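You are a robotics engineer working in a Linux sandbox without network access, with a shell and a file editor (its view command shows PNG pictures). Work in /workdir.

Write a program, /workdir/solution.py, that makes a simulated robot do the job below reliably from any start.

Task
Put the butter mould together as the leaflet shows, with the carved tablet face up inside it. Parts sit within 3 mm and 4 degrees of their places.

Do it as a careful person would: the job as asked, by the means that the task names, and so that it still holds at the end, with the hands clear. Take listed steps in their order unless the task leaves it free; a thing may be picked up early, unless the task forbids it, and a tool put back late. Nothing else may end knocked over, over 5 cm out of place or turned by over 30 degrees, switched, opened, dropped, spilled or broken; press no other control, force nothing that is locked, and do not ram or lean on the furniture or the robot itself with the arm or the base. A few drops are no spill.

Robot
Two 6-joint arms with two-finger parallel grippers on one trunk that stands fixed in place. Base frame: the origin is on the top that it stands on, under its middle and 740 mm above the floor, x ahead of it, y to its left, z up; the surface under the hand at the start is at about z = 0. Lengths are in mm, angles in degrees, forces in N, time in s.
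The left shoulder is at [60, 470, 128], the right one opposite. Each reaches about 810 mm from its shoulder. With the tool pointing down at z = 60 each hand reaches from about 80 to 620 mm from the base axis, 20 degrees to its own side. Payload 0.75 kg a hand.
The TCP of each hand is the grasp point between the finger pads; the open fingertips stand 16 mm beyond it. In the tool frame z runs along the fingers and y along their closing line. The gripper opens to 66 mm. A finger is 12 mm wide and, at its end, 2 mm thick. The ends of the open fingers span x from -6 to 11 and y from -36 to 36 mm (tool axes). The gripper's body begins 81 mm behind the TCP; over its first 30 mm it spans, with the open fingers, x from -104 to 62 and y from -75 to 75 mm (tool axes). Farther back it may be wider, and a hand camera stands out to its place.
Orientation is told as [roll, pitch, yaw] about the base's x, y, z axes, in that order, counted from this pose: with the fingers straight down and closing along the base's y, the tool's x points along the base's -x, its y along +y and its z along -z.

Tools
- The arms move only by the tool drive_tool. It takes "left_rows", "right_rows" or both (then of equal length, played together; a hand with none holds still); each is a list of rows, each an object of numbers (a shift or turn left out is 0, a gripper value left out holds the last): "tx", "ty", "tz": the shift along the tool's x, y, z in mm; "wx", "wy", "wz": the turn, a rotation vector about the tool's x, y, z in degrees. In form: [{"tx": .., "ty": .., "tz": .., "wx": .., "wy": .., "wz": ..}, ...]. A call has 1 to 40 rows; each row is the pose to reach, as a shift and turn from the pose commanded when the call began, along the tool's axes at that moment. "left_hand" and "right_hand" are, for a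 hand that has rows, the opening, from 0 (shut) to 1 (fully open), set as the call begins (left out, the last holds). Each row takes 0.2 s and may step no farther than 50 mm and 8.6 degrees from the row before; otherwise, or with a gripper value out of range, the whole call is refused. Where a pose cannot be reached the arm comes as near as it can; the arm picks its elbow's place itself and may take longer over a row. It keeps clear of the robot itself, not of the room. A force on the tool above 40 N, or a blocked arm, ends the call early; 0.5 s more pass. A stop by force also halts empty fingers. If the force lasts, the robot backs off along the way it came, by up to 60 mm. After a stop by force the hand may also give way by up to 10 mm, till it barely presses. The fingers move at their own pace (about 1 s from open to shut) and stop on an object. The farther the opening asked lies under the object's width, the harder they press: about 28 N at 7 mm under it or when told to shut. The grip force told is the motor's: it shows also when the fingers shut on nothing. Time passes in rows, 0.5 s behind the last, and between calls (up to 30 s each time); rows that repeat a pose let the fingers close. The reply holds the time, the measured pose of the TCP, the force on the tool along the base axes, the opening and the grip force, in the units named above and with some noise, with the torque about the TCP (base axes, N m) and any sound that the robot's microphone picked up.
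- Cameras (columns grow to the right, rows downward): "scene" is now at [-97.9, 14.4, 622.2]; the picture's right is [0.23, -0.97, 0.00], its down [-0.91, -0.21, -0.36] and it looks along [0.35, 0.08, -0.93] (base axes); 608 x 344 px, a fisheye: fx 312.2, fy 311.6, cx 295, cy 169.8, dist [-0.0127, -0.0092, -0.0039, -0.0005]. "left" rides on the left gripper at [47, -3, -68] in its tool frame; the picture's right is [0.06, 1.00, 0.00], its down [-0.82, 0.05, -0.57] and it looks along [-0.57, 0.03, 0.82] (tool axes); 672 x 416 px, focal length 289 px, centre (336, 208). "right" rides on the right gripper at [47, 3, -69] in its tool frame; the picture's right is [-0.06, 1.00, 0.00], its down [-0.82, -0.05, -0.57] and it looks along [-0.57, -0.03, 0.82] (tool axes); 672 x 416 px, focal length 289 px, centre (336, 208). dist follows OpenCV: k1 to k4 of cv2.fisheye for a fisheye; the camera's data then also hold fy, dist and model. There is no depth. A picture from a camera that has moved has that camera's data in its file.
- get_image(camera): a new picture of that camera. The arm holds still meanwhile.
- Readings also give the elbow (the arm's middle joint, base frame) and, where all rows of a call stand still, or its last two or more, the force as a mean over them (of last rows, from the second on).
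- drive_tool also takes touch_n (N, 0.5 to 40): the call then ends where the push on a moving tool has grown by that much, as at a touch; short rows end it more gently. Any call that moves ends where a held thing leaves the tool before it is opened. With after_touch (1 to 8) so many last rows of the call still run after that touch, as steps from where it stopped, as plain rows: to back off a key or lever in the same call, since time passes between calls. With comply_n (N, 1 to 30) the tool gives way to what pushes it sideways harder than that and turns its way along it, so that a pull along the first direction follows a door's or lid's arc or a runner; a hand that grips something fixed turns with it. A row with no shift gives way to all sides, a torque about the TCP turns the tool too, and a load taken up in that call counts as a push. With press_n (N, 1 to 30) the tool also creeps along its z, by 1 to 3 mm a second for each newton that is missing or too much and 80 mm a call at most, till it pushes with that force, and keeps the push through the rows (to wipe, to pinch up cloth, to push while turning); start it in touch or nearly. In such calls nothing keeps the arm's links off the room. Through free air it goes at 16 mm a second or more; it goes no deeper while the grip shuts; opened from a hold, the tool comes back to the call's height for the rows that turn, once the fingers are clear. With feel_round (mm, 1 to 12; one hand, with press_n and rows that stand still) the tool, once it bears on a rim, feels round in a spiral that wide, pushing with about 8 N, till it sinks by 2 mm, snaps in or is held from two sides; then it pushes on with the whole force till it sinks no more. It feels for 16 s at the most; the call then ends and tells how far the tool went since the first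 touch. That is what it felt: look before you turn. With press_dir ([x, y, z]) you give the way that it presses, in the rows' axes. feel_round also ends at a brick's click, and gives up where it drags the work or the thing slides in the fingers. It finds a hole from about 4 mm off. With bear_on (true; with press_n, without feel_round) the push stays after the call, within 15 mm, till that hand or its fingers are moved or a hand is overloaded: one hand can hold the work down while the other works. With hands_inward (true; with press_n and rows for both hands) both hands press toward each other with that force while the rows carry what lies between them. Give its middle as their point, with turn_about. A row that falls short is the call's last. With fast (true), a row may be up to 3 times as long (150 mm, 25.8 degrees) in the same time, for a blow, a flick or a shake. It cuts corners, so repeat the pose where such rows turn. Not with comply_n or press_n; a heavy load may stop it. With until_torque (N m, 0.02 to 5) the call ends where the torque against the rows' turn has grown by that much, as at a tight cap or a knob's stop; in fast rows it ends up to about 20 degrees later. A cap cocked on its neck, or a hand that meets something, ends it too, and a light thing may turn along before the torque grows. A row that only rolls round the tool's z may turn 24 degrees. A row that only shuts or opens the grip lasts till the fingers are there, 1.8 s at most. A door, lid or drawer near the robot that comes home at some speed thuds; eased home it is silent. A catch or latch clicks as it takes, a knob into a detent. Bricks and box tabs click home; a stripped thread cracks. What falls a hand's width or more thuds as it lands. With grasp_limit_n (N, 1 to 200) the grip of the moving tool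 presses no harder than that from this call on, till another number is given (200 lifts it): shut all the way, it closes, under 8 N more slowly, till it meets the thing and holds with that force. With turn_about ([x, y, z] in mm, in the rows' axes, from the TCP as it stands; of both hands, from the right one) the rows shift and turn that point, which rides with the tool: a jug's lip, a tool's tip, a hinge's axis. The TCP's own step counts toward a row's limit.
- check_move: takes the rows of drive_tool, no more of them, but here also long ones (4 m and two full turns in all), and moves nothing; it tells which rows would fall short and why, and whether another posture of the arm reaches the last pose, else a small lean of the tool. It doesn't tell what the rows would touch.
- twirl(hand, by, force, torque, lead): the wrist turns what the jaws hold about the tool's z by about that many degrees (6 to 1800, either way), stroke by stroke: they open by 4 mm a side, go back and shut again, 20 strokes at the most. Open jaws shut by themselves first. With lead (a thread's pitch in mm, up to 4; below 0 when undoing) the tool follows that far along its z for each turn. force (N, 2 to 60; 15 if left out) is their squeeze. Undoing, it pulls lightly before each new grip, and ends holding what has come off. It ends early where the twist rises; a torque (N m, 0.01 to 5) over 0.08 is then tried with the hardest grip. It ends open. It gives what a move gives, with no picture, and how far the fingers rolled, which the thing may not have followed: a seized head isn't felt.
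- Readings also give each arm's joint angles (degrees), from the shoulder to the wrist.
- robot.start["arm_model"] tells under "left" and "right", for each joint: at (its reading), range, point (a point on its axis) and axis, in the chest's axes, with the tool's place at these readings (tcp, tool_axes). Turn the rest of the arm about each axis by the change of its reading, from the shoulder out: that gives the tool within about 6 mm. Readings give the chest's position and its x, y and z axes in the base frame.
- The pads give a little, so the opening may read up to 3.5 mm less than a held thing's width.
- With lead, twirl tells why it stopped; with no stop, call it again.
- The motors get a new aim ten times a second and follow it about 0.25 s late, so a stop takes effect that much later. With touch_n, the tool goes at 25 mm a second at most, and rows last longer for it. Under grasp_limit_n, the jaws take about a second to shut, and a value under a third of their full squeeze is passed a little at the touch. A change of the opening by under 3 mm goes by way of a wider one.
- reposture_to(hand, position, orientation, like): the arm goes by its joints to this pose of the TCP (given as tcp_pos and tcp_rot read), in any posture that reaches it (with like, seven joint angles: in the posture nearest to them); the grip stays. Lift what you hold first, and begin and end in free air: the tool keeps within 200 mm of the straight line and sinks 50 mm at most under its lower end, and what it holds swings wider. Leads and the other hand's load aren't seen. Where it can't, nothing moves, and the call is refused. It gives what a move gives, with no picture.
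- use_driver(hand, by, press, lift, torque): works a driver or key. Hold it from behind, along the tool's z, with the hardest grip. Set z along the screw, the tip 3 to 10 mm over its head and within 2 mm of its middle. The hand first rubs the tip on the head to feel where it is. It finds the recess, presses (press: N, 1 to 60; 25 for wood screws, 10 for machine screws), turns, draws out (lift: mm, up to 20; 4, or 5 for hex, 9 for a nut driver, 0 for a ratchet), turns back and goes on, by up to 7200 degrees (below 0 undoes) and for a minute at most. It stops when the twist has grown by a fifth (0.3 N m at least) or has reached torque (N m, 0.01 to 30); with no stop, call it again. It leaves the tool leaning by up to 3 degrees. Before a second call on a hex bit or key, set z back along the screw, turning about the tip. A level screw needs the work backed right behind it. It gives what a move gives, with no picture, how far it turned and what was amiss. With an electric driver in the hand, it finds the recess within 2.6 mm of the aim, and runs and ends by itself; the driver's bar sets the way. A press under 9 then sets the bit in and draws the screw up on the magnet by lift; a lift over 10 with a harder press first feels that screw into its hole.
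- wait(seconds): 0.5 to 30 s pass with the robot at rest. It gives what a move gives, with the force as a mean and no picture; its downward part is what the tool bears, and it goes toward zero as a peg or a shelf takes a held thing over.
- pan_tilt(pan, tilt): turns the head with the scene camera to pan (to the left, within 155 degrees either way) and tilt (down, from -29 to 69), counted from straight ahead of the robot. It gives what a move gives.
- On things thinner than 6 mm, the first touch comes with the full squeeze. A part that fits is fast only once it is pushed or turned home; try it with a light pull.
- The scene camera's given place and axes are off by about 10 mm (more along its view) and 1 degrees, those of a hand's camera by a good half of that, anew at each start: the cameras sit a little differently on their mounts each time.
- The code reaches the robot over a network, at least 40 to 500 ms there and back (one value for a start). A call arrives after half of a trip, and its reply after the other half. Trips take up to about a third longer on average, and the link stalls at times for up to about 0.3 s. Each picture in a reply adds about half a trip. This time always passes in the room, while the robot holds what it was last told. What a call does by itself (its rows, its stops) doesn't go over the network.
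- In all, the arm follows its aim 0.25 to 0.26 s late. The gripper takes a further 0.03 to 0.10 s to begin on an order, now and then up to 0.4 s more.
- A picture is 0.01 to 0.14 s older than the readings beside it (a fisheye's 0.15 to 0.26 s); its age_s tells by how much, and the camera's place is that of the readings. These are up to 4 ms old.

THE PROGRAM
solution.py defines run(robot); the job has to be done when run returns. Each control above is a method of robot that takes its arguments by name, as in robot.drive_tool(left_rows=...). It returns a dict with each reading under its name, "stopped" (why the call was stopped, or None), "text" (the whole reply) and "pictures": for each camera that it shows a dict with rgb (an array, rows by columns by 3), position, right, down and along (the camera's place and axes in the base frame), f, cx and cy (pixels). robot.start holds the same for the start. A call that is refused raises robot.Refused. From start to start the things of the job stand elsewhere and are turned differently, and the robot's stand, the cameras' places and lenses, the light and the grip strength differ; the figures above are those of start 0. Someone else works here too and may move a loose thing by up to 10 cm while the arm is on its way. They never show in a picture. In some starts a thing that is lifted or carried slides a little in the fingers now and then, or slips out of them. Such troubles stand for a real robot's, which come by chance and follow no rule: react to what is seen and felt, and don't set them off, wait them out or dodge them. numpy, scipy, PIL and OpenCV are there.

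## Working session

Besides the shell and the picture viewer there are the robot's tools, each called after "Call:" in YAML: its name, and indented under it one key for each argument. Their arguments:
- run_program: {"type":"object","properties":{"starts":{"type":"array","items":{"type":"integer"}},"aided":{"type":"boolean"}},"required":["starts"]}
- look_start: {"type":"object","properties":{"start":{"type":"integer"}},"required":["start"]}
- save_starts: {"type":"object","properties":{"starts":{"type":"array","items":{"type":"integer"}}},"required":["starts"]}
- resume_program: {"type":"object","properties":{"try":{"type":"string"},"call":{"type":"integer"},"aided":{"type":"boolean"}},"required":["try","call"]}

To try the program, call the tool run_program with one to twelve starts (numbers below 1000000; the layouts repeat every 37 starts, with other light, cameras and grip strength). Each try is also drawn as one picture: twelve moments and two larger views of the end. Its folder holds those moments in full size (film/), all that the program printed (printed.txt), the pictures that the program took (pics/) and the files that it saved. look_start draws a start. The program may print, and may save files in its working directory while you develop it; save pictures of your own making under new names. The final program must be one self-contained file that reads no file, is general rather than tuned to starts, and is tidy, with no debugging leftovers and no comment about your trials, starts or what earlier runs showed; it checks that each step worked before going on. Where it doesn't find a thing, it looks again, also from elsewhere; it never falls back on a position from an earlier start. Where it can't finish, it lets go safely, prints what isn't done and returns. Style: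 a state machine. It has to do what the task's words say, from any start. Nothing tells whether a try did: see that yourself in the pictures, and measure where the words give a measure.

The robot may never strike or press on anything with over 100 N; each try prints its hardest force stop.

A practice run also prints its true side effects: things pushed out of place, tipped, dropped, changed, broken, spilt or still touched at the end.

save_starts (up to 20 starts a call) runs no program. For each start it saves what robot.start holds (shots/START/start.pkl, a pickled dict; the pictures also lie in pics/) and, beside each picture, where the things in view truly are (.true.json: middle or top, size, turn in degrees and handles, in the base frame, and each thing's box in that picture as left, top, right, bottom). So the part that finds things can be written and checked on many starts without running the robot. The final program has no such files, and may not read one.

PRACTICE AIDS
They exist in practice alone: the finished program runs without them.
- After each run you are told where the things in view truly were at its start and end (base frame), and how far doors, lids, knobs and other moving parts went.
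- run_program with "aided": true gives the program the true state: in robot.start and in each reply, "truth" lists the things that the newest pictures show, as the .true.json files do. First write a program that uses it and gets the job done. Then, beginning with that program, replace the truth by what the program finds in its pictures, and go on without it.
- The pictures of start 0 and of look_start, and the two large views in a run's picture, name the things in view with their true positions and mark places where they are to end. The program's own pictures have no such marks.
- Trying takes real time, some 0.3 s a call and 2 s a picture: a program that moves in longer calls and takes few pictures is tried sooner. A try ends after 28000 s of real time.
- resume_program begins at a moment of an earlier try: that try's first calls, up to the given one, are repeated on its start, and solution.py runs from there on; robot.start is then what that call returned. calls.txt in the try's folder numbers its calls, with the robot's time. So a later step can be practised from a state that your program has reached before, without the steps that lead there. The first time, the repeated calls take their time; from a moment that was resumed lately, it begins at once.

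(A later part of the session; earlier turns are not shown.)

```bash
cd /workdir; wc -l dev/src/*.py; cat dev/src/1_geometry.py
```

```text
  226 dev/src/1_geometry.py
  390 dev/src/2_belief.py
  183 dev/src/3_survey.py
  334 dev/src/4_arm.py
  184 dev/src/5_plan.py
  427 dev/src/6_job.py
 1744 total
"""Put the butter mould together as its leaflet shows.

The head camera finds the parts. The hand cameras then fit edge models of the parts, and one
Kalman filter keeps the poses of all things together with the errors of arms and cameras.
A state machine takes the parts in the leaflet's order and checks each step in a picture.
Lengths are in mm, angles in degrees, poses are 4 x 4 matrices.
"""
import itertools
from collections import Counter, namedtuple
from contextlib import suppress
from enum import Enum, auto

import cv2
import numpy as np

inv = np.linalg.inv
norm = np.linalg.norm


# ---------------------------------------------------------------- poses

def motion(x=0., y=0., z=0., rx=0., ry=0., rz=0.):
    """The pose with this shift and this rotation vector."""
    pose = np.eye(4)
    pose[:3, :3] = cv2.Rodrigues(np.radians([float(rx), ry, rz]))[0]
    pose[:3, 3] = x, y, z
    return pose


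def six(pose):
    """Shift and rotation vector of a pose."""
    return np.r_[pose[:3, 3], np.degrees(cv2.Rodrigues(pose[:3, :3].copy())[0].ravel())]


def apply(pose, points):
    return np.asarray(points, float) @ pose[:3, :3].T + pose[:3, 3]


def adjoint(pose):
    """Maps a small motion in the frame of a pose to the same motion in its parent's frame."""
    turn, place = pose[:3, :3], pose[:3, 3]
    out = np.zeros((6, 6))
    out[:3, :3] = out[3:, 3:] = turn
    out[:3, 3:] = np.radians(np.cross(place, turn.T).T)
    return out


def wrap(angle):
    return (angle + 180) % 360 - 180


def heading(vector):
    return np.degrees(np.arctan2(vector[1], vector[0]))


def raised(pose, height):
    return motion(z=height) @ pose


def ramp(value, low, high):
    return np.clip((value - low) / (high - low), 0, 1)


DOWN = np.diag([-1., 1., -1., 1.])
HALF_TURN = np.diag([-1., -1., 1., 1.])


# ---------------------------------------------------------------- shapes

ROUNDING = .9


def block(length, width, bottom, top, x=0., y=0.):
    return [[x - length / 2, y - width / 2, bottom], [x + length / 2, y + width / 2, top]]


class Shape:
    """Blocks with cuts, as solid boxes and as points along the outward edges.

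    Covers are boxes that hide and obstruct things but show no straight edge themselves.
    """

    def __init__(self, blocks, cuts=(), covers=(), dark=False):
        self.dark = dark
        self.blocks = np.array(blocks, float)
        self.hulls = np.array(list(blocks) + list(covers), float)
        self.bounds = np.array([self.hulls[:, 0].min(0), self.hulls[:, 1].max(0)])
        boxes = np.array(list(blocks) + list(cuts), float)
        grid = [np.unique(boxes[:, :, axis]) for axis in range(3)]
        cells = np.stack(np.meshgrid(*[(g[1:] + g[:-1]) / 2 for g in grid], indexing='ij'), -1)
        inside = ((cells[..., None, :] > boxes[:, 0]) & (cells[..., None, :] < boxes[:, 1])).all(-1)
        filled = inside[..., :len(blocks)].any(-1) & ~inside[..., len(blocks):].any(-1)
        self.boxes = np.array(self._merge(filled, grid) + list(covers), float)
        self.points, self.directions, self.outward, self.edge = self._edges(filled, grid)
        self.rank = np.arange(len(self.points)) * 0.618034 % 1

    @staticmethod
    def _merge(filled, grid):
        left, boxes = filled.copy(), []
        for first in np.argwhere(filled):
            if not left[tuple(first)]:
                continue
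            last = first + 1
            for axis, step in enumerate(np.eye(3, dtype=int)):
                while last[axis] < filled.shape[axis] and filled[tuple(map(slice, first, last + step))].all():
                    last = last + step
            left[tuple(map(slice, first, last))] = False
            boxes.append([[g[i] for g, i in zip(grid, corner)] for corner in (first, last)])
        return boxes

    @staticmethod
    def _edges(filled, grid):
        """Points a mm apart, each with its edge's direction, outward diagonal and number."""
        rows, number = [], 0
        for a, b, c in ((0, 1, 2), (1, 0, 2), (2, 0, 1)):
            cell = np.moveaxis(np.pad(filled, 1), (a, b, c), (2, 0, 1))[..., 1:-1].astype(int)
            sharp = cell[:-1, :-1] + cell[1:, :-1] + cell[:-1, 1:] + cell[1:, 1:] == 1
            for j, k, i in np.argwhere(sharp):
                number += i == 0 or not sharp[j, k, i - 1]
                low, high = grid[a][i:i + 2]
                count = max(1, round(high - low))
                row = np.zeros((count, 10))
                row[:, a] = low + (np.arange(count) + .5) * (high - low) / count
                row[:, [b, c, 3 + a, 9]] = grid[b][j], grid[c][k], 1, number
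                row[:, [6 + b, 6 + c]] = 1 - 2 * np.argwhere(cell[j:j + 2, k:k + 2, i])[0]
                rows.append(row)
        points, directions, outward, edge = np.split(np.concatenate(rows), (3, 6, 9), 1)
        return points, directions, outward, edge.ravel().astype(int)

    def seen_from(self, eye, chosen):
        """The chosen edge points, drawn in where the eye sees a rounded edge as an outline."""
        across = np.cross(self.points[chosen] - eye, self.directions[chosen])
        across /= norm(across, axis=1, keepdims=True) + 1e-9
        reach = (across * self.outward[chosen]).sum(1, keepdims=True)
        return self.points[chosen] - ROUNDING * across * (reach - np.clip(reach, -1, 1))

    def first_hit(self, origin, targets):
        """For rays from the origin: the first hit as a share of the way to each target."""
        way = targets - origin
        scale = 1 / np.where(abs(way) < 1e-9, 1e-9, way)

        def entry(boxes, rays):
            a, b = (boxes[:, 0] + .05 - origin) * rays[:, None], (boxes[:, 1] - .05 - origin) * rays[:, None]
            near, far = np.minimum(a, b).max(-1), np.maximum(a, b).min(-1)
            return np.where((near < far) & (far > 0), near, np.inf).min(1)

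        hits = entry(self.bounds[None], scale)
        close = np.isfinite(hits)
        hits[close] = entry(self.boxes, scale[close])
        return hits


BOTH = (-1, 1)
SLOT_Y, SLOT_FLOOR, BASE_TOP = 33, 19, 27
GROOVE_X, NOTCH_X, NOTCH_DEPTH, SIDE_HEIGHT = 54, 74, 12, 64
LEG_HEIGHT, FOOT_HEIGHT, PLUG_HEIGHT = 18.3, 6.3, 18
SHAPES = {
    'base': Shape([block(216, 124, 0, BASE_TOP)],
                  [block(185, 15, SLOT_FLOOR, BASE_TOP, y=s * SLOT_Y) for s in BOTH]
                  + [block(71, 31, BASE_TOP - FOOT_HEIGHT, BASE_TOP)], dark=True),
    'tablet': Shape([block(96, 50, FOOT_HEIGHT, 18)], covers=[block(70, 30, 0, FOOT_HEIGHT)]),
    'side': Shape([block(184, 14, 0, SIDE_HEIGHT)],
                  [block(15, 14, SIDE_HEIGHT - NOTCH_DEPTH, SIDE_HEIGHT, x=s * NOTCH_X) for s in BOTH]
                  + [block(11, 5, 0, SIDE_HEIGHT, x=s * GROOVE_X, y=4.5) for s in BOTH]),
    'end': Shape([block(61, 10, 0, 56)]),
    'clamp': Shape([block(105, 14, 0, 45.5)], [block(83, 14, 0, LEG_HEIGHT)], dark=True),
    'rammer': Shape([block(112, 68, PLUG_HEIGHT, 25), block(96, 50, 0, PLUG_HEIGHT)], covers=[block(28, 28, 25, 64)]),
    'side holder': Shape([block(210, 100, 0, 16)], [block(187, 17, 6, 16, y=s * 28) for s in BOTH]),
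    'end holder': Shape([block(190, 46, 0, 16)], [block(63, 13, 6, 16, x=s * 48) for s in BOTH]),
}
RACKS = {'side holder': ('side', [motion(y=s * 28, z=6) for s in BOTH]),
         'end holder': ('end', [motion(x=s * 48, z=6) for s in BOTH])}


def placed_boxes(pose, boxes):
    """Centres, axes and half sizes of boxes that ride on a pose."""
    boxes = np.asarray(boxes, float)
    return apply(pose, boxes.mean(1)), np.tile(pose[:3, :3], (len(boxes), 1, 1)), (boxes[:, 1] - boxes[:, 0]) / 2


def join_boxes(sets):
    return tuple(np.concatenate(column) for column in zip(*sets))


def gaps(poses, boxes, obstacles):
    """For each pose, a lower bound on the distance between the boxes on it and the obstacles."""
    poses, boxes = np.asarray(poses), np.asarray(boxes, float)
    centres, axes, halves = obstacles
    turn, half = poses[:, :3, :3], (boxes[:, 1] - boxes[:, 0]) / 2
    between = (boxes.mean(1) @ turn.transpose(0, 2, 1) + poses[:, None, :3, 3])[:, :, None] - centres
    spread = abs(np.einsum('pia,oib->poab', turn, axes))
    own = abs(np.einsum('pnoi,pia->pnoa', between, turn)) - half[:, None] \
        - np.einsum('poab,ob->poa', spread, halves)[:, None]
    other = abs(np.einsum('pnoi,oib->pnob', between, axes)) - halves - np.einsum('poab,na->pnob', spread, half)
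    return np.maximum(own.max(-1), other.max(-1)).min((1, 2))


# ---------------------------------------------------------------- kinematics

UPPER_ARM, FOREARM, HAND = np.array([59.55, 0, 300]), 300., 199.75
LINKS = ((np.zeros(3), 2), (np.zeros(3), 1), (UPPER_ARM, 1), (np.array([0, 0, FOREARM]), 2),
         (np.zeros(3), 1), (np.zeros(3), 2))
JOINT_RANGE = np.array([[-150, -85, 28, -95, -95, -168], [150, 88, 155, 95, 122, 168]])


def forward(joints):
    """The tool's pose from the shoulder, and its motion for a degree of each joint."""
    pose, twists = np.eye(4), np.zeros((6, 6))
    for i, (offset, axis) in enumerate(LINKS):
        pose = pose @ motion(*offset, *np.eye(3)[axis] * joints[i])
        (x, y, z), (a, b, c) = pose[:3, 3] * np.pi / 180, pose[:3, axis]
        twists[:, i] = y * c - z * b, z * a - x * c, x * b - y * a, a, b, c
    return pose @ motion(z=HAND), twists


def inverse(pose):
    """The joint angles, elbow up, for a tool pose from the shoulder; stretched if out of reach."""
    wrist = pose[:3, 3] - HAND * pose[:3, 2]
    upper = norm(UPPER_ARM)
    bend = np.arccos(np.clip((wrist @ wrist - upper ** 2 - FOREARM ** 2) / (2 * upper * FOREARM), -1, 1))
    lean = np.arctan2(norm(wrist[:2]), wrist[2]) - np.arctan2(FOREARM * np.sin(bend), upper + FOREARM * np.cos(bend))
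    crank = np.arctan2(UPPER_ARM[0], UPPER_ARM[2])
    rest = (motion(rz=heading(wrist)) @ motion(ry=np.degrees(lean + bend)))[:3, :3].T @ pose[:3, :3]
    return np.degrees([np.arctan2(wrist[1], wrist[0]), lean - crank, bend + crank,
                       np.arctan2(rest[1, 2], rest[0, 2]), np.arccos(np.clip(rest[2, 2], -1, 1)),
                       np.arctan2(rest[2, 1], -rest[2, 0])])
```

```bash
cd /workdir; cat dev/src/2_belief.py
```

```text
# ---------------------------------------------------------------- what is believed

ON_TABLE = (60, 60, .2, .1, .1, 10)


class Belief:
    """The joint covariance of all small errors; the nodes hold the estimates themselves."""

    def __init__(self):
        self.cov = np.zeros((0, 0))
        self.nodes = []

    def add(self, node, sigma):
        size = len(self.cov)
        self.cov = np.pad(self.cov, (0, len(sigma)))
        self.nodes.append(node)
        index = slice(size, size + len(sigma))
        self.cov[index, index] = np.diag(np.square(sigma))
        return index

    def nudge(self, change):
        for node in self.nodes:
            node.nudge(change[node.index])

    def snapshot(self):
        return [node.value for node in self.nodes], self.cov.copy()

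    def restore(self, snapshot):
        self.cov = snapshot[1].copy()
        for node, value in zip(self.nodes, snapshot[0]):
            node.value = value


class Offsets:
    """Unknown numbers, such as the errors of an arm's joint readings."""

    def __init__(self, belief, sigma):
        self.value = np.zeros(len(sigma))
        self.index = belief.add(self, sigma)

    def nudge(self, change):
        self.value = self.value + change


class Frame:
    """An uncertain pose that rides on its parent frame, or on the table if it has none."""

    def __init__(self, belief, parent, value, sigma):
        self.belief, self.parent, self.value = belief, parent, value
        self.index = belief.add(self, sigma)

    def pose(self):
        return self.value if self.parent is None else self.parent.pose() @ self.value

    def twists(self):
        """How the frame moves with each error of the belief."""
        out = np.zeros((6, len(self.belief.cov))) if self.parent is None else self.parent.twists()
        out[:, self.index] += adjoint(self.pose())
        return out

    def nudge(self, change):
        self.value = self.value @ motion(*change)

    def loosen(self, sigma, pivot=np.eye(4)):
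        """Add doubt, given along and about the axes of a pivot in the frame."""
        spread = adjoint(pivot) * sigma
        self.belief.cov[self.index, self.index] += spread @ spread.T

    def fade(self, keep, sigma):
        """Forget all but a share of what is known about a passing error."""
        self.belief.cov[self.index] *= keep
        self.belief.cov[:, self.index] *= keep
        self.value = motion(*six(self.value) * keep)
        self.loosen(np.multiply(sigma, np.sqrt(1 - keep ** 2)))

    def attach(self, parent, value, sigma, pivot=np.eye(4)):
        self.belief.cov[self.index] = self.belief.cov[:, self.index] = 0
        self.parent, self.value = parent, value
        self.loosen(sigma, pivot)

    def rides_on(self, other):
        return self is other or isinstance(self.parent, Frame) and self.parent.rides_on(other)


class Body(Frame):
    """A thing on the table."""

    def __init__(self, belief, kind, parent, value, sigma):
        super().__init__(belief, parent, value, sigma)
        self.kind, self.shape = kind, SHAPES[kind]
        self.grooves = 0.

    def swivel(self, angle, slide):
        """Allow for a held part having turned about the line between the finger pads."""
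        angle *= {'rammer': 2.5, 'clamp': 1.7}.get(self.kind, 1)
        self.loosen((slide, slide / 5, slide, angle / 10, angle, angle / 10), inv(self.value) @ motion(z=7))

    def jog(self):
        """Allow for a shift that nobody has told of: on the table, in a seat or in the fingers."""
        if self.parent is None:
            self.loosen((8, 8, 0, 0, 0, 4))
        elif isinstance(self.parent, Body):
            self.loosen((2, 2, 4, 4, 3, 2))
            self.parent.jog()
        else:
            self.loosen((0, 0, 6, 0, 0, 0))
            self.swivel(2.5 if self.kind == 'end' else 6, 1.5)


class Linkage:
    """An arm from shoulder to tool, at its joint readings plus their unknown errors."""

    def __init__(self, belief, shoulder):
        self.root = Frame(belief, None, shoulder, (4, 4, 4, .4, .4, .4))
        self.errors = Offsets(belief, (2, 2.5, 2.5, 3, 3, 3))
        self.joints = np.zeros(6)

    def pose(self):
        return self.root.pose() @ forward(self.joints + self.errors.value)[0]

    def twists(self):
        out = self.root.twists()
        out[:, self.errors.index] += adjoint(self.root.pose()) @ forward(self.joints + self.errors.value)[1]
        return out


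class Camera(Frame):
    """A pinhole or fisheye camera with an uncertain mount and focal length."""

    def __init__(self, belief, parent, value, sigma, picture):
        super().__init__(belief, parent, value, sigma)
        self.zoom = Offsets(belief, (1.,))
        self.focal = np.array([picture['f'], picture.get('fy', picture['f'])])
        self.centre = np.array([picture['cx'], picture['cy']])
        self.fisheye = picture['dist'] if picture.get('model') == 'fisheye' else None

    def pixels(self, points):
        """Pixels of points in the camera's own frame."""
        if self.fisheye is None:
            plane = points[..., :2] / np.maximum(points[..., 2:], 1)
        else:
            radius = norm(points[..., :2], axis=-1, keepdims=True) + 1e-9
            angle = np.arctan2(radius, points[..., 2:])
            plane = points[..., :2] / radius * angle * np.polyval(np.r_[self.fisheye[::-1], 1], angle ** 2)
        return plane * self.focal * (1 + self.zoom.value / 100) + self.centre

    def project(self, points):
        return self.pixels(apply(inv(self.pose()), points))

    def tie(self, frame, sigma):
        """Note that the frame was found in this camera's picture, and so shares its errors."""
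        points = apply(frame.pose(), [(x, y, 0) for x in (-40, 40) for y in (-40, 40)] * 2)
        slopes = edge_samples(self, None, points, np.repeat(np.eye(3)[:2], 4, 0), INNER).slope
        rows = slopes[:, :6] @ (frame.twists() - self.twists())
        rows[:, self.zoom.index] += slopes[:, 6:]
        spread = self.belief.cov @ rows.T
        self.belief.cov = self.belief.cov - spread @ inv(rows @ spread + sigma ** 2 * np.eye(8)) @ spread.T


def camera_pose(picture):
    pose = np.eye(4)
    u, _, v = np.linalg.svd(np.c_[picture['right'], picture['down'], picture['along']])
    pose[:3, :3], pose[:3, 3] = u @ v, picture['position']
    return pose


# ---------------------------------------------------------------- fitting edges in a picture

INNER, OUTLINE, FINGER = range(3)
Samples = namedtuple('Samples', 'owner pixel normal slope kind weight')
Sight = namedtuple('Sight', 'count share')


def sample(image, pixels):
    return cv2.remap(image, (pixels - .5).astype(np.float32), None, cv2.INTER_LINEAR,
                     borderMode=cv2.BORDER_REPLICATE)


class Picture:
    """Gradients and colour cues of a camera picture; the mask marks what the fingers hide."""

    def __init__(self, rgb, mask=None):
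        self.rgb = cv2.GaussianBlur(rgb.astype(np.float32), (0, 0), .7)
        self.mask = np.zeros(rgb.shape[:2], bool) if mask is None else mask
        self.dx, self.dy = cv2.Sobel(self.rgb, -1, 1, 0, scale=1 / 8), cv2.Sobel(self.rgb, -1, 0, 1, scale=1 / 8)
        red, green, _ = cv2.split(self.rgb)
        self.light = self.rgb.mean(2)
        self.warmth = (red - green) / (red + green + 10)

    def shows(self, pixels):
        height, width = self.mask.shape
        u, v = np.moveaxis(pixels, -1, 0)
        inside = (u > 2) & (u < width - 2) & (v > 2) & (v < height - 2)
        return inside & ~self.mask[np.clip(v, 0, height - 1).astype(int), np.clip(u, 0, width - 1).astype(int)]

    def edges(self, samples, reach, keep=8):
        """Offsets and strengths of the likeliest edges along each sample's normal."""
        step = .5 if reach < 10 else 1.
        side = int(2 / step)
        along = np.arange(-np.ceil(reach / step) - side, np.ceil(reach / step) + side + 1) * step
        normal = samples.normal[:, None].astype(np.float32)
        tangent = normal[..., ::-1] * np.float32([-1, 1])
        line = samples.pixel[:, None] + along[:, None] * normal
        dx, dy = (sum(sample(d, line + o * tangent) for o in (-1.3, 0, 1.3)) / 3 for d in (self.dx, self.dy))
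        across = norm(dx * normal[..., :1] + dy * normal[..., 1:], axis=-1)
        astray = norm(dx * tangent[..., :1] + dy * tangent[..., 1:], axis=-1)[:, side:-side]
        light, warmth = sample(self.light, line), sample(self.warmth, line)
        before, here, after = (across[:, side + o:across.shape[1] - side + o] for o in (-1, 0, 1))
        strength = ramp((here - .7 * astray) / np.sqrt(light[:, side:-side] + 6), .2, 1.6)
        inner, outer = np.s_[:, :-2 * side], np.s_[:, 2 * side:]
        cue = np.choose(samples.kind[:, None], [
            ramp(np.minimum(warmth[inner], warmth[outer]), -.1, .02),
            ramp(warmth[inner] - warmth[outer], -.02, .15),
            ramp(light[outer] / (light[inner] + 5), 1.2, 2) * ramp(light[outer], 45, 95)])
        strength *= (.08 + .92 * cue) * ((here > before) & (here >= after)) * self.shows(line[:, side:-side])
        offset = along[side:-side] + step / 2 * np.clip((before - after) / np.minimum(before - 2 * here + after, -1e-6), -1, 1)
        best = np.argsort(-strength, axis=1)[:, :keep]
        return np.take_along_axis(offset, best, 1), np.take_along_axis(strength, best, 1)


def first_hits(bodies, origin, targets):
    hits = np.full(len(targets), np.inf)
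    for body in bodies:
        back = inv(body.pose())
        hits = np.minimum(hits, body.shape.first_hit(apply(back, origin), apply(back, targets)))
    return hits


def edge_samples(camera, owner, points, directions, kind):
    """Pixels and normals of edge points, and how far a motion of their owner shifts them."""
    pixel = camera.project(points)
    shifts = np.stack([(camera.project(points + .01 * axis) - pixel) / .01 for axis in np.eye(3)], -1)
    tangent = np.einsum('nij,nj->ni', shifts, directions)
    normal = tangent[:, ::-1] * [1, -1] / (norm(tangent, axis=1, keepdims=True) + 1e-9)
    pull = np.einsum('ni,nij->nj', normal, shifts)
    zoom = ((pixel - camera.centre) * normal).sum(1) / 100
    slope = np.c_[pull, np.radians(np.cross(points, pull)), zoom]
    return Samples(owner, pixel, normal, slope, np.full(len(points), kind), np.ones(len(points)))


def body_samples(camera, picture, bodies, wanted, spacing):
    """The edge points of the wanted bodies that the picture should show."""
    eye, found = camera.pose(), []
    for owner, body in enumerate(wanted):
        pose, shape = body.pose(), body.shape
        local = apply(inv(eye) @ pose, shape.points)
        pixel = camera.pixels(local)
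        pace = norm(camera.pixels(apply(inv(eye) @ pose, shape.points + shape.directions)) - pixel, axis=1)
        keep = (local[:, 2] > 20) & picture.shows(pixel) & (shape.rank * spacing < pace)
        keep &= pace > .25 * camera.focal[0] / norm(local, axis=1)
        found.append((np.full(keep.sum(), owner), apply(pose, shape.points[keep]), apply(pose, shape.seen_from((inv(pose) @ eye)[:3, 3], keep)),
                      shape.directions[keep] @ pose[:3, :3].T, shape.edge[keep] + 1000 * owner))
    owner, sharp, points, directions, edge = map(np.concatenate, zip(*found))
    seen = first_hits(bodies, eye[:3, 3], sharp) > 1 - .5 / norm(sharp - eye[:3, 3], axis=1)
    samples = edge_samples(camera, owner[seen], points[seen], directions[seen], INNER)
    aside = 2.5 * samples.slope[:, :3] / (samples.slope[:, :3] ** 2).sum(1, keepdims=True)
    ahead, behind = (np.isinf(first_hits(bodies, eye[:3, 3], sharp[seen] + s * aside)) for s in (1, -1))
    sign = np.where(behind & ~ahead, -1, 1)[:, None]
    _, line, lengths = np.unique(edge[seen], return_inverse=True, return_counts=True)
    return samples._replace(normal=samples.normal * sign, slope=samples.slope * sign, weight=2 / (1 + lengths[line] / 10),
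                            kind=np.where(ahead | behind, OUTLINE, INNER))


def agreement(misses, strength, width):
    return strength * np.exp(-.5 * (misses / width) ** 2)


def likely_starts(gain, start, offset, strength, worth, doubt, blur, random):
    """Guesses at the whitened errors, spread over the directions that move the edges most."""
    few = random.permutation(len(gain))[:350]
    gain, offset = gain[few], offset[few] - (gain[few] @ start)[:, None]
    span = int(abs(offset).max()) + 8
    table = np.log(.15 + agreement(offset[:, None] - np.arange(-span, span + 1)[:, None], strength[few, None], blur).max(-1))
    table *= worth[few, None] / worth[few].mean()
    axes = np.linalg.svd(gain, full_matrices=False)[2][:7]
    seeds = np.zeros((1, len(start)))
    for spread, keep in ((1.25, 40), (.3, 20), (.15, 10)):
        guesses = np.repeat(seeds, 2400 // len(seeds), 0)
        guesses = guesses + random.normal(0, spread * doubt, (len(guesses), len(axes))) @ axes
        cells = np.clip(np.rint(guesses @ gain.T) + span, 0, 2 * span).astype(int)
        score = table[np.arange(len(few)), cells].sum(1) - ((guesses + start) ** 2).sum(1)
        order, seeds = np.argsort(-score)[:400], []
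        while len(order) and len(seeds) < keep:
            seeds.append(guesses[order[0]])
            order = order[np.std((guesses[order] - seeds[-1]) @ gain[:60].T, axis=1) > blur * .6]
        seeds = np.array(seeds)
    return np.r_[start[None], start + seeds]


def best_alignment(gain, guesses, offset, strength, worth, widths):
    """Refine the guesses side by side; gives the best one with each sample's weight and vote."""
    for width in widths:
        votes = agreement(offset - (guesses @ gain.T)[..., None], strength, width)
        weights = votes / (votes.sum(-1, keepdims=True) + .3) * .4 * worth[:, None] / width ** 2
        information = (gain.T * weights.sum(-1)[:, None]) @ gain + np.eye(gain.shape[1])
        guesses = np.linalg.solve(information, ((weights * offset).sum(-1) @ gain)[..., None])[..., 0]
    votes = agreement(offset - (guesses @ gain.T)[..., None], strength, widths[-1]).max(-1)
    best = np.argmax(.4 * np.log(.15 + votes) @ worth - .5 * (guesses ** 2).sum(1))
    return guesses[best], weights[best].sum(-1), votes[best]


def fit(camera, picture, frames, collect):
    """Move the estimates until the frames' edges, as collected, lie on the picture's; tells how well they do."""
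    belief, random = camera.belief, np.random.default_rng(0)
    change, solution = np.zeros(len(belief.cov)), np.zeros(6 * len(frames) + 1)
    model_error = np.diag(np.square([.12, .12, .12, .08, .08, .08] * len(frames) + [.01]))
    for turn in range(7):
        samples = collect()
        if len(samples.owner) < 12:
            return {frame: Sight(0, 0.) for frame in frames}
        links, slopes = np.zeros((len(solution), len(change))), np.zeros((len(samples.owner), len(solution)))
        links[-1, camera.zoom.index], slopes[:, -1] = 1, samples.slope[:, 6]
        for i, frame in enumerate(frames):
            own, pose = samples.owner == i, frame.pose()
            links[6 * i:6 * i + 6] = adjoint(inv(pose)) @ (frame.twists() - camera.twists())
            slopes[own, 6 * i:6 * i + 6] = samples.slope[own, :6] @ adjoint(pose)
        root = np.linalg.cholesky(links @ belief.cov @ links.T + model_error)
        gain, doubt = slopes @ root, .3 ** turn
        wide = np.percentile(norm(gain, axis=1), 80) * doubt
        offset, strength = picture.edges(samples, np.clip(3.2 * wide + 1, 3, 90))
        offset = offset + (slopes @ links @ change)[:, None]
        guesses, blur = solution[None], max(1.3, wide / 5)
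        if wide > 1.5:
            guesses = likely_starts(gain, solution, offset, strength, samples.weight, doubt, blur, random)
        solution, weights, votes = best_alignment(gain, guesses, offset, strength, samples.weight, np.geomspace(blur * 1.3, .7, 8))
        carry = belief.cov @ links.T @ inv(root).T
        step = carry @ solution - change
        belief.nudge(step)
        change += step
        if wide < 1.5 and np.percentile(abs(slopes @ links @ step), 90) < .5:
            break
    learnt = np.eye(len(solution)) - inv((gain.T * weights) @ gain + np.eye(len(solution)))
    counts = np.bincount(samples.owner, minlength=len(frames))
    found, whole = (np.bincount(samples.owner, samples.weight * hit, len(frames)) for hit in (votes > .12, 1))
    belief.cov = belief.cov - carry @ learnt @ carry.T
    return dict(zip(frames, map(Sight, counts, found / np.maximum(whole, 1))))


def match(camera, picture, bodies, group, needed=(), spacing=3.5, least=.3):
    """Learn from a picture by fitting those of a group that show in it; tells how well each was seen."""
    belief, sights = camera.belief, dict.fromkeys(group, Sight(0, 0.))
    before = belief.snapshot()
    counts = np.bincount(body_samples(camera, picture, bodies, group, spacing).owner, minlength=len(group))
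    wanted = [body for body, count in zip(group, counts) if count >= 12 or body in needed]
    while wanted:
        sights.update(fit(camera, picture, wanted, lambda: body_samples(camera, picture, bodies, wanted, spacing)))
        kept = [body for body in wanted if sights[body].share >= least]
        if kept == wanted:
            break
        belief.restore(before)
        wanted = kept
    return sights


def pooled(sights, thing):
    """How well a thing was seen, together with all that it carries."""
    own = [sight for body, sight in sights.items() if body.rides_on(thing)]
    count = sum(sight.count for sight in own)
    return Sight(count, sum(sight.count * sight.share for sight in own) / max(count, 1))


def observe(camera, picture, bodies, needed):
    """Match the bodies. Where a needed one or a part in it fits badly, try if a shift explains the picture better."""
    belief, sights = camera.belief, {}

    def try_shift(thing, group, start, good, gain, least):
        first, kept = pooled(sights, thing), belief.snapshot()
        if first.share < good:
            belief.restore(start)
            thing.jog()
            trial = match(camera, picture, bodies, group, [thing])
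            second = pooled(trial, thing)
            if second.share > max(first.share + gain, least) and second.count > .6 * first.count:
                sights.update(trial)
            else:
                belief.restore(kept)

    for in_hand in (True, False):
        group = [body for body in bodies if body.rides_on(camera.parent) == in_hand]
        if group:
            before = belief.snapshot()
            sights.update(match(camera, picture, bodies, group, needed))
            for thing in [thing for thing in needed if thing in group]:
                try_shift(thing, group, before, *(.93, .06, .5) if in_hand else (.8, .1, .78))
    for body in bodies:
        if body.parent in needed and sights[body].count > 60:
            try_shift(body, [body], belief.snapshot(), .7, .2, .8)
    return sights
```

```bash
cd /workdir; cat dev/src/4_arm.py
```

```text
# ---------------------------------------------------------------- arms

class Trouble(Exception):
    """A step didn't go as it should."""


class Slipped(Trouble):
    """The hand has lost what it held."""


class Missing(Trouble):
    """A thing isn't where it was believed to be."""


FULL_OPENING = 66.
TIP = np.array([2.8, 0, 16])
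FINGER_LINE = np.array([[18., 23.6, -34.6], [7.7, 2.1, 16], [7.7, 0, 16], [-2.1, 0, 16], [-21.9, 5.4, -40]])
HAND_BOXES = [[[-104, -75, -115], [62, 75, -81]], [[-50, -50, -230], [50, 50, -115]], [[25, -25, -100], [75, 25, -58]]]
FINGER_BOXES = np.array([[[-4, 0, 8], [9, 5, 16]], [[-9, 0, -6], [12, 11, 8]], [[-20, 0, -34], [18, 24, -6]],
                         [[-25, 0, -81], [22, 45, -34]]])
SLACK = (.8, .8, .8, .25, .25, .25)
LONGEST_REACH, SHORTEST_REACH = 590., 135.
FRICTION = np.array([.2, .7, .5, .35, .45, .3])
IDLE_JOINTS = np.array([1, 0, 0, 1, 0, 1])
SHAKE = (1.8, 1.8, -1.6, -1.6, 1.4, 1.4, -1.2, -1.2, 1., 1., -.8, -.8, 0)
CLEARANCE = 22.
SEEN = .55


def hand_boxes(opening):
    finger = FINGER_BOXES + [0, opening / 2, 0]
    return np.r_[HAND_BOXES, finger, np.sort(finger * [1, -1, 1], 1)]


def wrist_of(pose):
    return pose[..., :3, 3] - HAND * pose[..., :3, 2]


def distance(a, b):
    """How far a hand moves between two poses, with a degree counted as a mm and a half."""
    step = six(inv(a) @ b)
    return norm(step[:3]) + 1.5 * norm(step[3:])


class Arm:
    """An arm with its gripper and camera. Poses given to it are true poses of the tool."""

    def __init__(self, robot, belief, scene, side):
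        self.robot, self.scene, self.side = robot, scene, side
        self.outward = 1 if side == 'left' else -1
        self.shoulder = motion(60, 470 * self.outward, 128)
        self.linkage = Linkage(belief, self.shoulder)
        self.tool = Frame(belief, Frame(belief, self.linkage, np.eye(4), (.7, .3, .7, .2, .3, .2)), np.eye(4), SLACK)
        self.read(robot.start)
        picture = robot.start['pictures'][side]
        self.camera = Camera(belief, self.tool, inv(self.reading) @ camera_pose(picture), (3.5, 3, 6.5, .35, .35, .35), picture)
        self.held, self.held_width = None, 0.
        self.calibrated = False
        self.bias, self.trend = np.zeros(6), np.zeros(6)
        self.looked_from, self.picture = self.reading, Picture(picture['rgb'])
        self.anchor()

    def anchor(self):
        """Make the measured pose the commanded one."""
        self.command, self.aim = self.reading, self.linkage.joints
        self.read(self.robot.reposture_to(hand=self.side, **self.posture))

    def read(self, reply):
        roll, pitch, yaw = reply[self.side + '_tcp_rot']
        self.reading = motion(*reply[self.side + '_tcp_pos'], rz=yaw) @ motion(ry=pitch) @ motion(rx=roll) @ DOWN
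        self.linkage.joints = inverse(inv(self.shoulder) @ self.reading)
        self.opening = reply[self.side + '_gripper_width']
        self.force = np.array(reply[self.side + '_ft_force'])
        self.posture = {name: list(reply[self.side + key])
                        for name, key in (('position', '_tcp_pos'), ('orientation', '_tcp_rot'), ('like', '_joint angles'))}

    def pose(self):
        return self.tool.pose()

    def joints_for(self, pose):
        """The joint readings at which the tool truly has this pose."""
        beyond = self.tool.parent.value @ self.tool.value
        joints = inverse(inv(self.linkage.root.pose()) @ pose @ inv(beyond)) - self.linkage.errors.value
        return wrap(joints)

    def stretch(self, poses):
        return norm(wrist_of(poses) - self.shoulder[:3, 3], axis=-1)

    def reaches(self, pose):
        joints = self.joints_for(pose)
        return self.stretch(pose) < LONGEST_REACH + 4 and (joints > JOINT_RANGE[0]).all() and (joints < JOINT_RANGE[1]).all()

    def within_reach(self, pose):
        """The pose, shifted toward or away from the shoulder if it is out of reach."""
        wrist = wrist_of(pose) - self.shoulder[:3, 3]
        radius = norm(wrist[:2])
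        wanted = np.clip(radius, SHORTEST_REACH, np.sqrt(max(LONGEST_REACH ** 2 - wrist[2] ** 2, SHORTEST_REACH ** 2)))
        return motion(*wrist[:2] * (wanted / radius - 1)) @ pose

    # ---- paths

    def chart(self, pose):
        """Place, lean and turn of a tool pose; the turn counts as the wrist has to make it."""
        axis = np.cross([0, 0, -1.], pose[:3, 2])
        lean = axis / (norm(axis) + 1e-12) * np.degrees(np.arctan2(norm(axis), -pose[2, 2]))
        turn = heading((inv(motion(0, 0, 0, *lean)) @ pose @ DOWN)[:, 0])
        joints = self.joints_for(pose)
        near = joints[0] - joints[5] - self.linkage.errors.value[5]
        return np.r_[pose[:3, 3], lean[:2], near + wrap(turn - near)]

    def line(self, corners, pace, turn_pace=7.):
        """Poses along straight legs between corners of the chart."""
        poses = []
        for a, b in zip(corners, corners[1:]):
            count = int(np.ceil(max(norm(b[:3] - a[:3]) / pace, (norm(b[3:5] - a[3:5]) + abs(b[5] - a[5])) / turn_pace)))
            for u in np.linspace(a, b, count + 1)[1:]:
                poses.append(self.within_reach(motion(*u[:5]) @ motion(rz=u[5]) @ DOWN))
        return poses

    def clearance(self, poses, obstacles, opening):
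        poses = np.asarray(poses)
        gap = gaps(poses, hand_boxes(opening), obstacles)
        if self.held is not None:
            gap = np.minimum(gap, gaps(poses @ self.held.value, self.held.shape.hulls, obstacles))
        return gap

    def route(self, goal, pace, margin):
        """The lowest way to the goal that keeps clear of things: up, across, maybe round, and down."""
        obstacles = self.scene.obstacles(without=self.held)
        ends = self.pose(), goal
        overlap = np.clip(self.clearance(ends, obstacles, self.opening), -30, 0)[:, None]
        start, end = map(self.chart, ends)
        middle, best = (start + end) / 2, (-np.inf, None)
        detours = [np.r_[middle[:2] + shift, 0, middle[3:5], turn] for shift in ((-70, 0), (0, 90), (0, -90), (70, 0), (-140, 0))
                   for turn in (middle[5], start[5], end[5])]
        options = [(rise, None) for rise in range(0, 200, 20)]
        options += [(rise, via) for via in detours for rise in range(0, 200, 40)]
        for rise, via in sorted(options, key=lambda option: option[0] + 70 * (option[1] is not None)):
            corners = [np.r_[u[:2], max(start[2], end[2]) + rise, u[3:]] for u in (start, via, end) if u is not None]
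            poses = self.line([start] + corners + [end], pace) or [goal]
            aside = np.array([[norm(pose[:2, 3] - other[:2, 3]) + 90 * norm(pose[:3, 0] - other[:3, 0]) for pose in poses]
                              for other in ends])
            spare = self.clearance(poses, obstacles, self.opening) - np.minimum(margin, (aside + overlap).min(0))
            spare = np.where(aside.min(0) > 4, spare, 0).min()
            if spare > best[0] and all(self.reaches(pose) for pose in poses[2::2]):
                best = spare, poses
                if spare >= 0:
                    break
        if best[0] < -margin * .6:
            raise Trouble('there is no clear way for the %s arm' % self.side)
        return best[1]

    # ---- driving

    def play(self, commands, opening=None, push=None):
        """Drive through commanded joint angles, in as few calls as the rows' limits allow."""
        poses, last = [], inverse(inv(self.shoulder) @ self.command)
        for joints in commands:
            step = six(inv(forward(last)[0]) @ forward(joints)[0])
            count = int(max(norm(step[:3]) / 45, norm(step[3:]) / 8.2)) + 1
            poses += [self.shoulder @ forward(between)[0] for between in np.linspace(last, joints, count + 1)[1:]]
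            last = joints
        while poses:
            rows = list(itertools.takewhile(lambda row: norm(row[3:]) < 165, (six(inv(self.command) @ pose) for pose in poses[:40])))
            order = {self.side + '_rows': [dict(zip(('tx', 'ty', 'tz', 'wx', 'wy', 'wz'), map(float, row))) for row in rows]}
            if opening is not None:
                order[self.side + '_hand'] = float(np.clip(opening / FULL_OPENING, 0, 1))
            if push is not None:
                order.update(press_n=push, press_dir=list(map(float, -self.command[2, :3])))
            reply = self.robot.drive_tool(**order)
            self.read(reply)
            self.command, poses = poses[len(rows) - 1], poses[len(rows):]
            if reply['stopped']:
                self.command, self.aim = self.reading, self.linkage.joints
            if self.held is not None and opening is None and self.opening < self.held_width - 5:
                raise Slipped('the %s slipped from the fingers' % self.held.kind)
            if reply['stopped']:
                raise Trouble(reply['stopped'])

    def lead(self, joints, trend):
        """What a command must add to joint angles for sag, and for friction along the trend."""
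        load = norm(forward(joints)[0][:2, 3]) / 330
        return self.bias + trend * FRICTION * [1, load, 1, 1, 1, 1] - [0, .9 * load, .35, 0, 0, 0]

    def follow(self, poses, shake=False, opening=None, push=None):
        """Drive through poses; a fading shake frees the joints that friction would hold off their aim."""
        targets = [self.joints_for(pose) for pose in poses]
        if shake:
            targets += targets[-1:] * (len(SHAKE) - len(targets))
        commands, last = [], self.linkage.joints
        for i, joints in enumerate(targets):
            self.trend = np.where(abs(joints - last) > .04, np.sign(joints - last), self.trend)
            left = len(targets) - i
            if shake and left <= len(SHAKE):
                self.trend = np.where(IDLE_JOINTS, SHAKE[-left], self.trend)
            commands.append(joints + self.lead(joints, self.trend))
            last = joints
        self.aim = targets[-1]
        self.play(commands + commands[-1:], opening, push)

    def press(self, poses, push):
        """Drive through poses while the tool sinks as far as this push takes it."""
        try:
            self.follow(poses, push=push)
        finally:
            self.anchor()

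    def slide(self, goal, pace, shake=False, opening=None):
        """Go straight to a pose near by."""
        self.follow(self.line([self.chart(self.pose()), self.chart(goal)], pace, pace / 2) or [goal], shake, opening)

    def settle(self, goal, pace=4.):
        """Go straight to a pose in free air, and learn how far the joints lag there."""
        self.slide(goal, pace, shake=True)
        self.bias += .6 * np.clip(self.aim - self.linkage.joints, -1, 1)

    def travel(self, goal, margin=CLEARANCE, opening=None):
        self.follow(self.route(goal, 42. if self.held is None else 28., margin), opening=opening)

    def rise(self, height, pace=6.):
        """Go straight up, and on if the arm sags."""
        goal = raised(self.pose(), height)
        self.slide(goal, pace)
        short = goal[2, 3] - self.pose()[2, 3]
        if short > max(2, height / 4):
            self.slide(raised(goal, short), pace)

    def set_fingers(self, opening):
        joints = inverse(inv(self.shoulder) @ self.command)
        self.play([joints] * 2, opening)
        for _ in range(4):
            before = self.opening
            self.play([joints], opening)
            if abs(self.opening - before) < .6:
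                break

    def take(self, part, grasp, width):
        """Shut the fingers on a part and hang it on the tool; they centre it and turn it square."""
        error = six(inv(self.pose()) @ part.pose() @ grasp)
        self.set_fingers(0)
        if not width - 5 < self.opening < width + 3:
            raise Trouble('the fingers did not close on the %s' % part.kind)
        free = part.kind == 'rammer'
        self.held, self.held_width = part, self.opening
        part.attach(self.tool, motion(*error * [1, 0, 1, free, 1, free]) @ inv(grasp),
                    (1.5, .4, 1.5, 2.5 if free else .6, 1.5, 2.5 if free else .5), grasp @ motion(z=7))

    def rest_pose(self, swing=25):
        """A pose on the arm's own side, out of the head camera's way."""
        return self.shoulder @ motion(rz=self.outward * swing) @ motion(x=260, z=125) @ motion(rz=-self.outward * swing) @ DOWN

    def park(self, swing=25):
        if distance(self.pose(), self.rest_pose(swing)) > 70:
            self.travel(self.rest_pose(swing))

    # ---- seeing

    def finger_lines(self):
        return [apply(self.pose(), (FINGER_LINE + [0, self.opening / 2, 0]) * [1, s, 1]) for s in BOTH]

    def finger_samples(self):
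        points, directions = [], []
        for sign, line in zip(BOTH, self.finger_lines()):
            for a, b, count in ((line[0], line[1], 30), (line[2], line[3], 8), (line[3], line[4], 30)):
                points.append(np.linspace(a, b, count + 4)[3:-1])
                directions.append(np.tile(-sign * (b - a) / norm(b - a), (count, 1)))
        points = np.concatenate(points)
        return edge_samples(self.camera, np.zeros(len(points), int), points, np.concatenate(directions), FINGER)

    def snap(self):
        return self.robot.get_image(camera=self.side)['pictures'][self.side]['rgb']

    def calibrate(self):
        """Learn where the camera sits on the hand from the fingers' outline at two openings."""
        before = self.camera.belief.snapshot()
        for opening in (FULL_OPENING, 16):
            self.set_fingers(opening)
            if fit(self.camera, Picture(self.snap()), [self.tool], self.finger_samples)[self.tool].share < .65:
                self.camera.belief.restore(before)
                return
        self.calibrated = True

    def finger_mask(self, size):
        mask = np.zeros(size, np.uint8)
        for sign, line in zip(BOTH, self.finger_lines()):
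            pixels = self.camera.project(line)
            sideways = self.camera.project(line[:1] + sign * 300 * self.pose()[:3, 1])
            downward = pixels[4] + 5 * (pixels[4] - pixels[3])
            outline = np.r_[sideways, pixels, [downward, [sideways[0, 0], downward[1]]]]
            cv2.fillPoly(mask, [np.rint(outline).astype(np.int32)], 1)
        return cv2.dilate(mask, np.ones((9, 9))) > 0

    def would_see(self, pose, thing):
        """How many edge points of a thing and of what it carries the camera would show from a pose."""
        joints, self.linkage.joints = self.linkage.joints, self.joints_for(pose)
        blank = Picture(self.picture.rgb, self.finger_mask(self.picture.mask.shape))
        group = [body for body in self.scene.known() if body.rides_on(thing)]
        count = len(body_samples(self.camera, blank, self.scene.known(), group, 3.5).owner)
        self.linkage.joints = joints
        return count

    def look(self, *needed):
        """Fit all that the hand camera shows; the needed things have to be where they are expected."""
        self.tool.fade(.95 * np.exp(-distance(self.looked_from, self.reading) / 250), SLACK)
        self.looked_from = self.reading
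        rgb = self.snap()
        self.picture = Picture(rgb, self.finger_mask(rgb.shape[:2]))
        before = self.camera.belief.snapshot()
        sights = observe(self.camera, self.picture, self.scene.known(), needed)
        for thing in needed:
            sight = pooled(sights, thing)
            if sight.share < SEEN or sight.count < 25:
                self.camera.belief.restore(before)
                raise Missing('the %s is not where it was seen' % thing.kind)
        for side in self.scene.all('side'):
            if side in sights and sights[side].share > SEEN and abs(side.grooves) < 3:
                self.find_grooves(side)
        return sights

    def find_grooves(self, side):
        """Weigh on which face a side has its grooves, by their dark mouths in its top edge."""
        eye = self.camera.pose()[:3, 3]
        for x in (-GROOVE_X, GROOVE_X):
            points = apply(side.pose(), [(x + dx, y, SIDE_HEIGHT + .1) for y in (4.5, -4.5, -.5) for dx in (-3, 0, 3)])
            pixels = self.camera.project(points)
            if norm(points[0] - eye) < 260 and self.picture.shows(pixels).all() \
                    and (first_hits(self.scene.known(), eye, points) > 1).all():
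                ahead, behind, middle = sample(self.picture.light, pixels.reshape(3, 3, 2)).mean(1)
                side.grooves += np.clip(4 * (abs(ahead - middle) - abs(behind - middle)) / middle, -1, 1)
        if side.grooves < 0:
            side.grooves = -side.grooves
            side.attach(side.parent, side.value @ HALF_TURN, (.7, .7, .2, 1, .1, .5))
```

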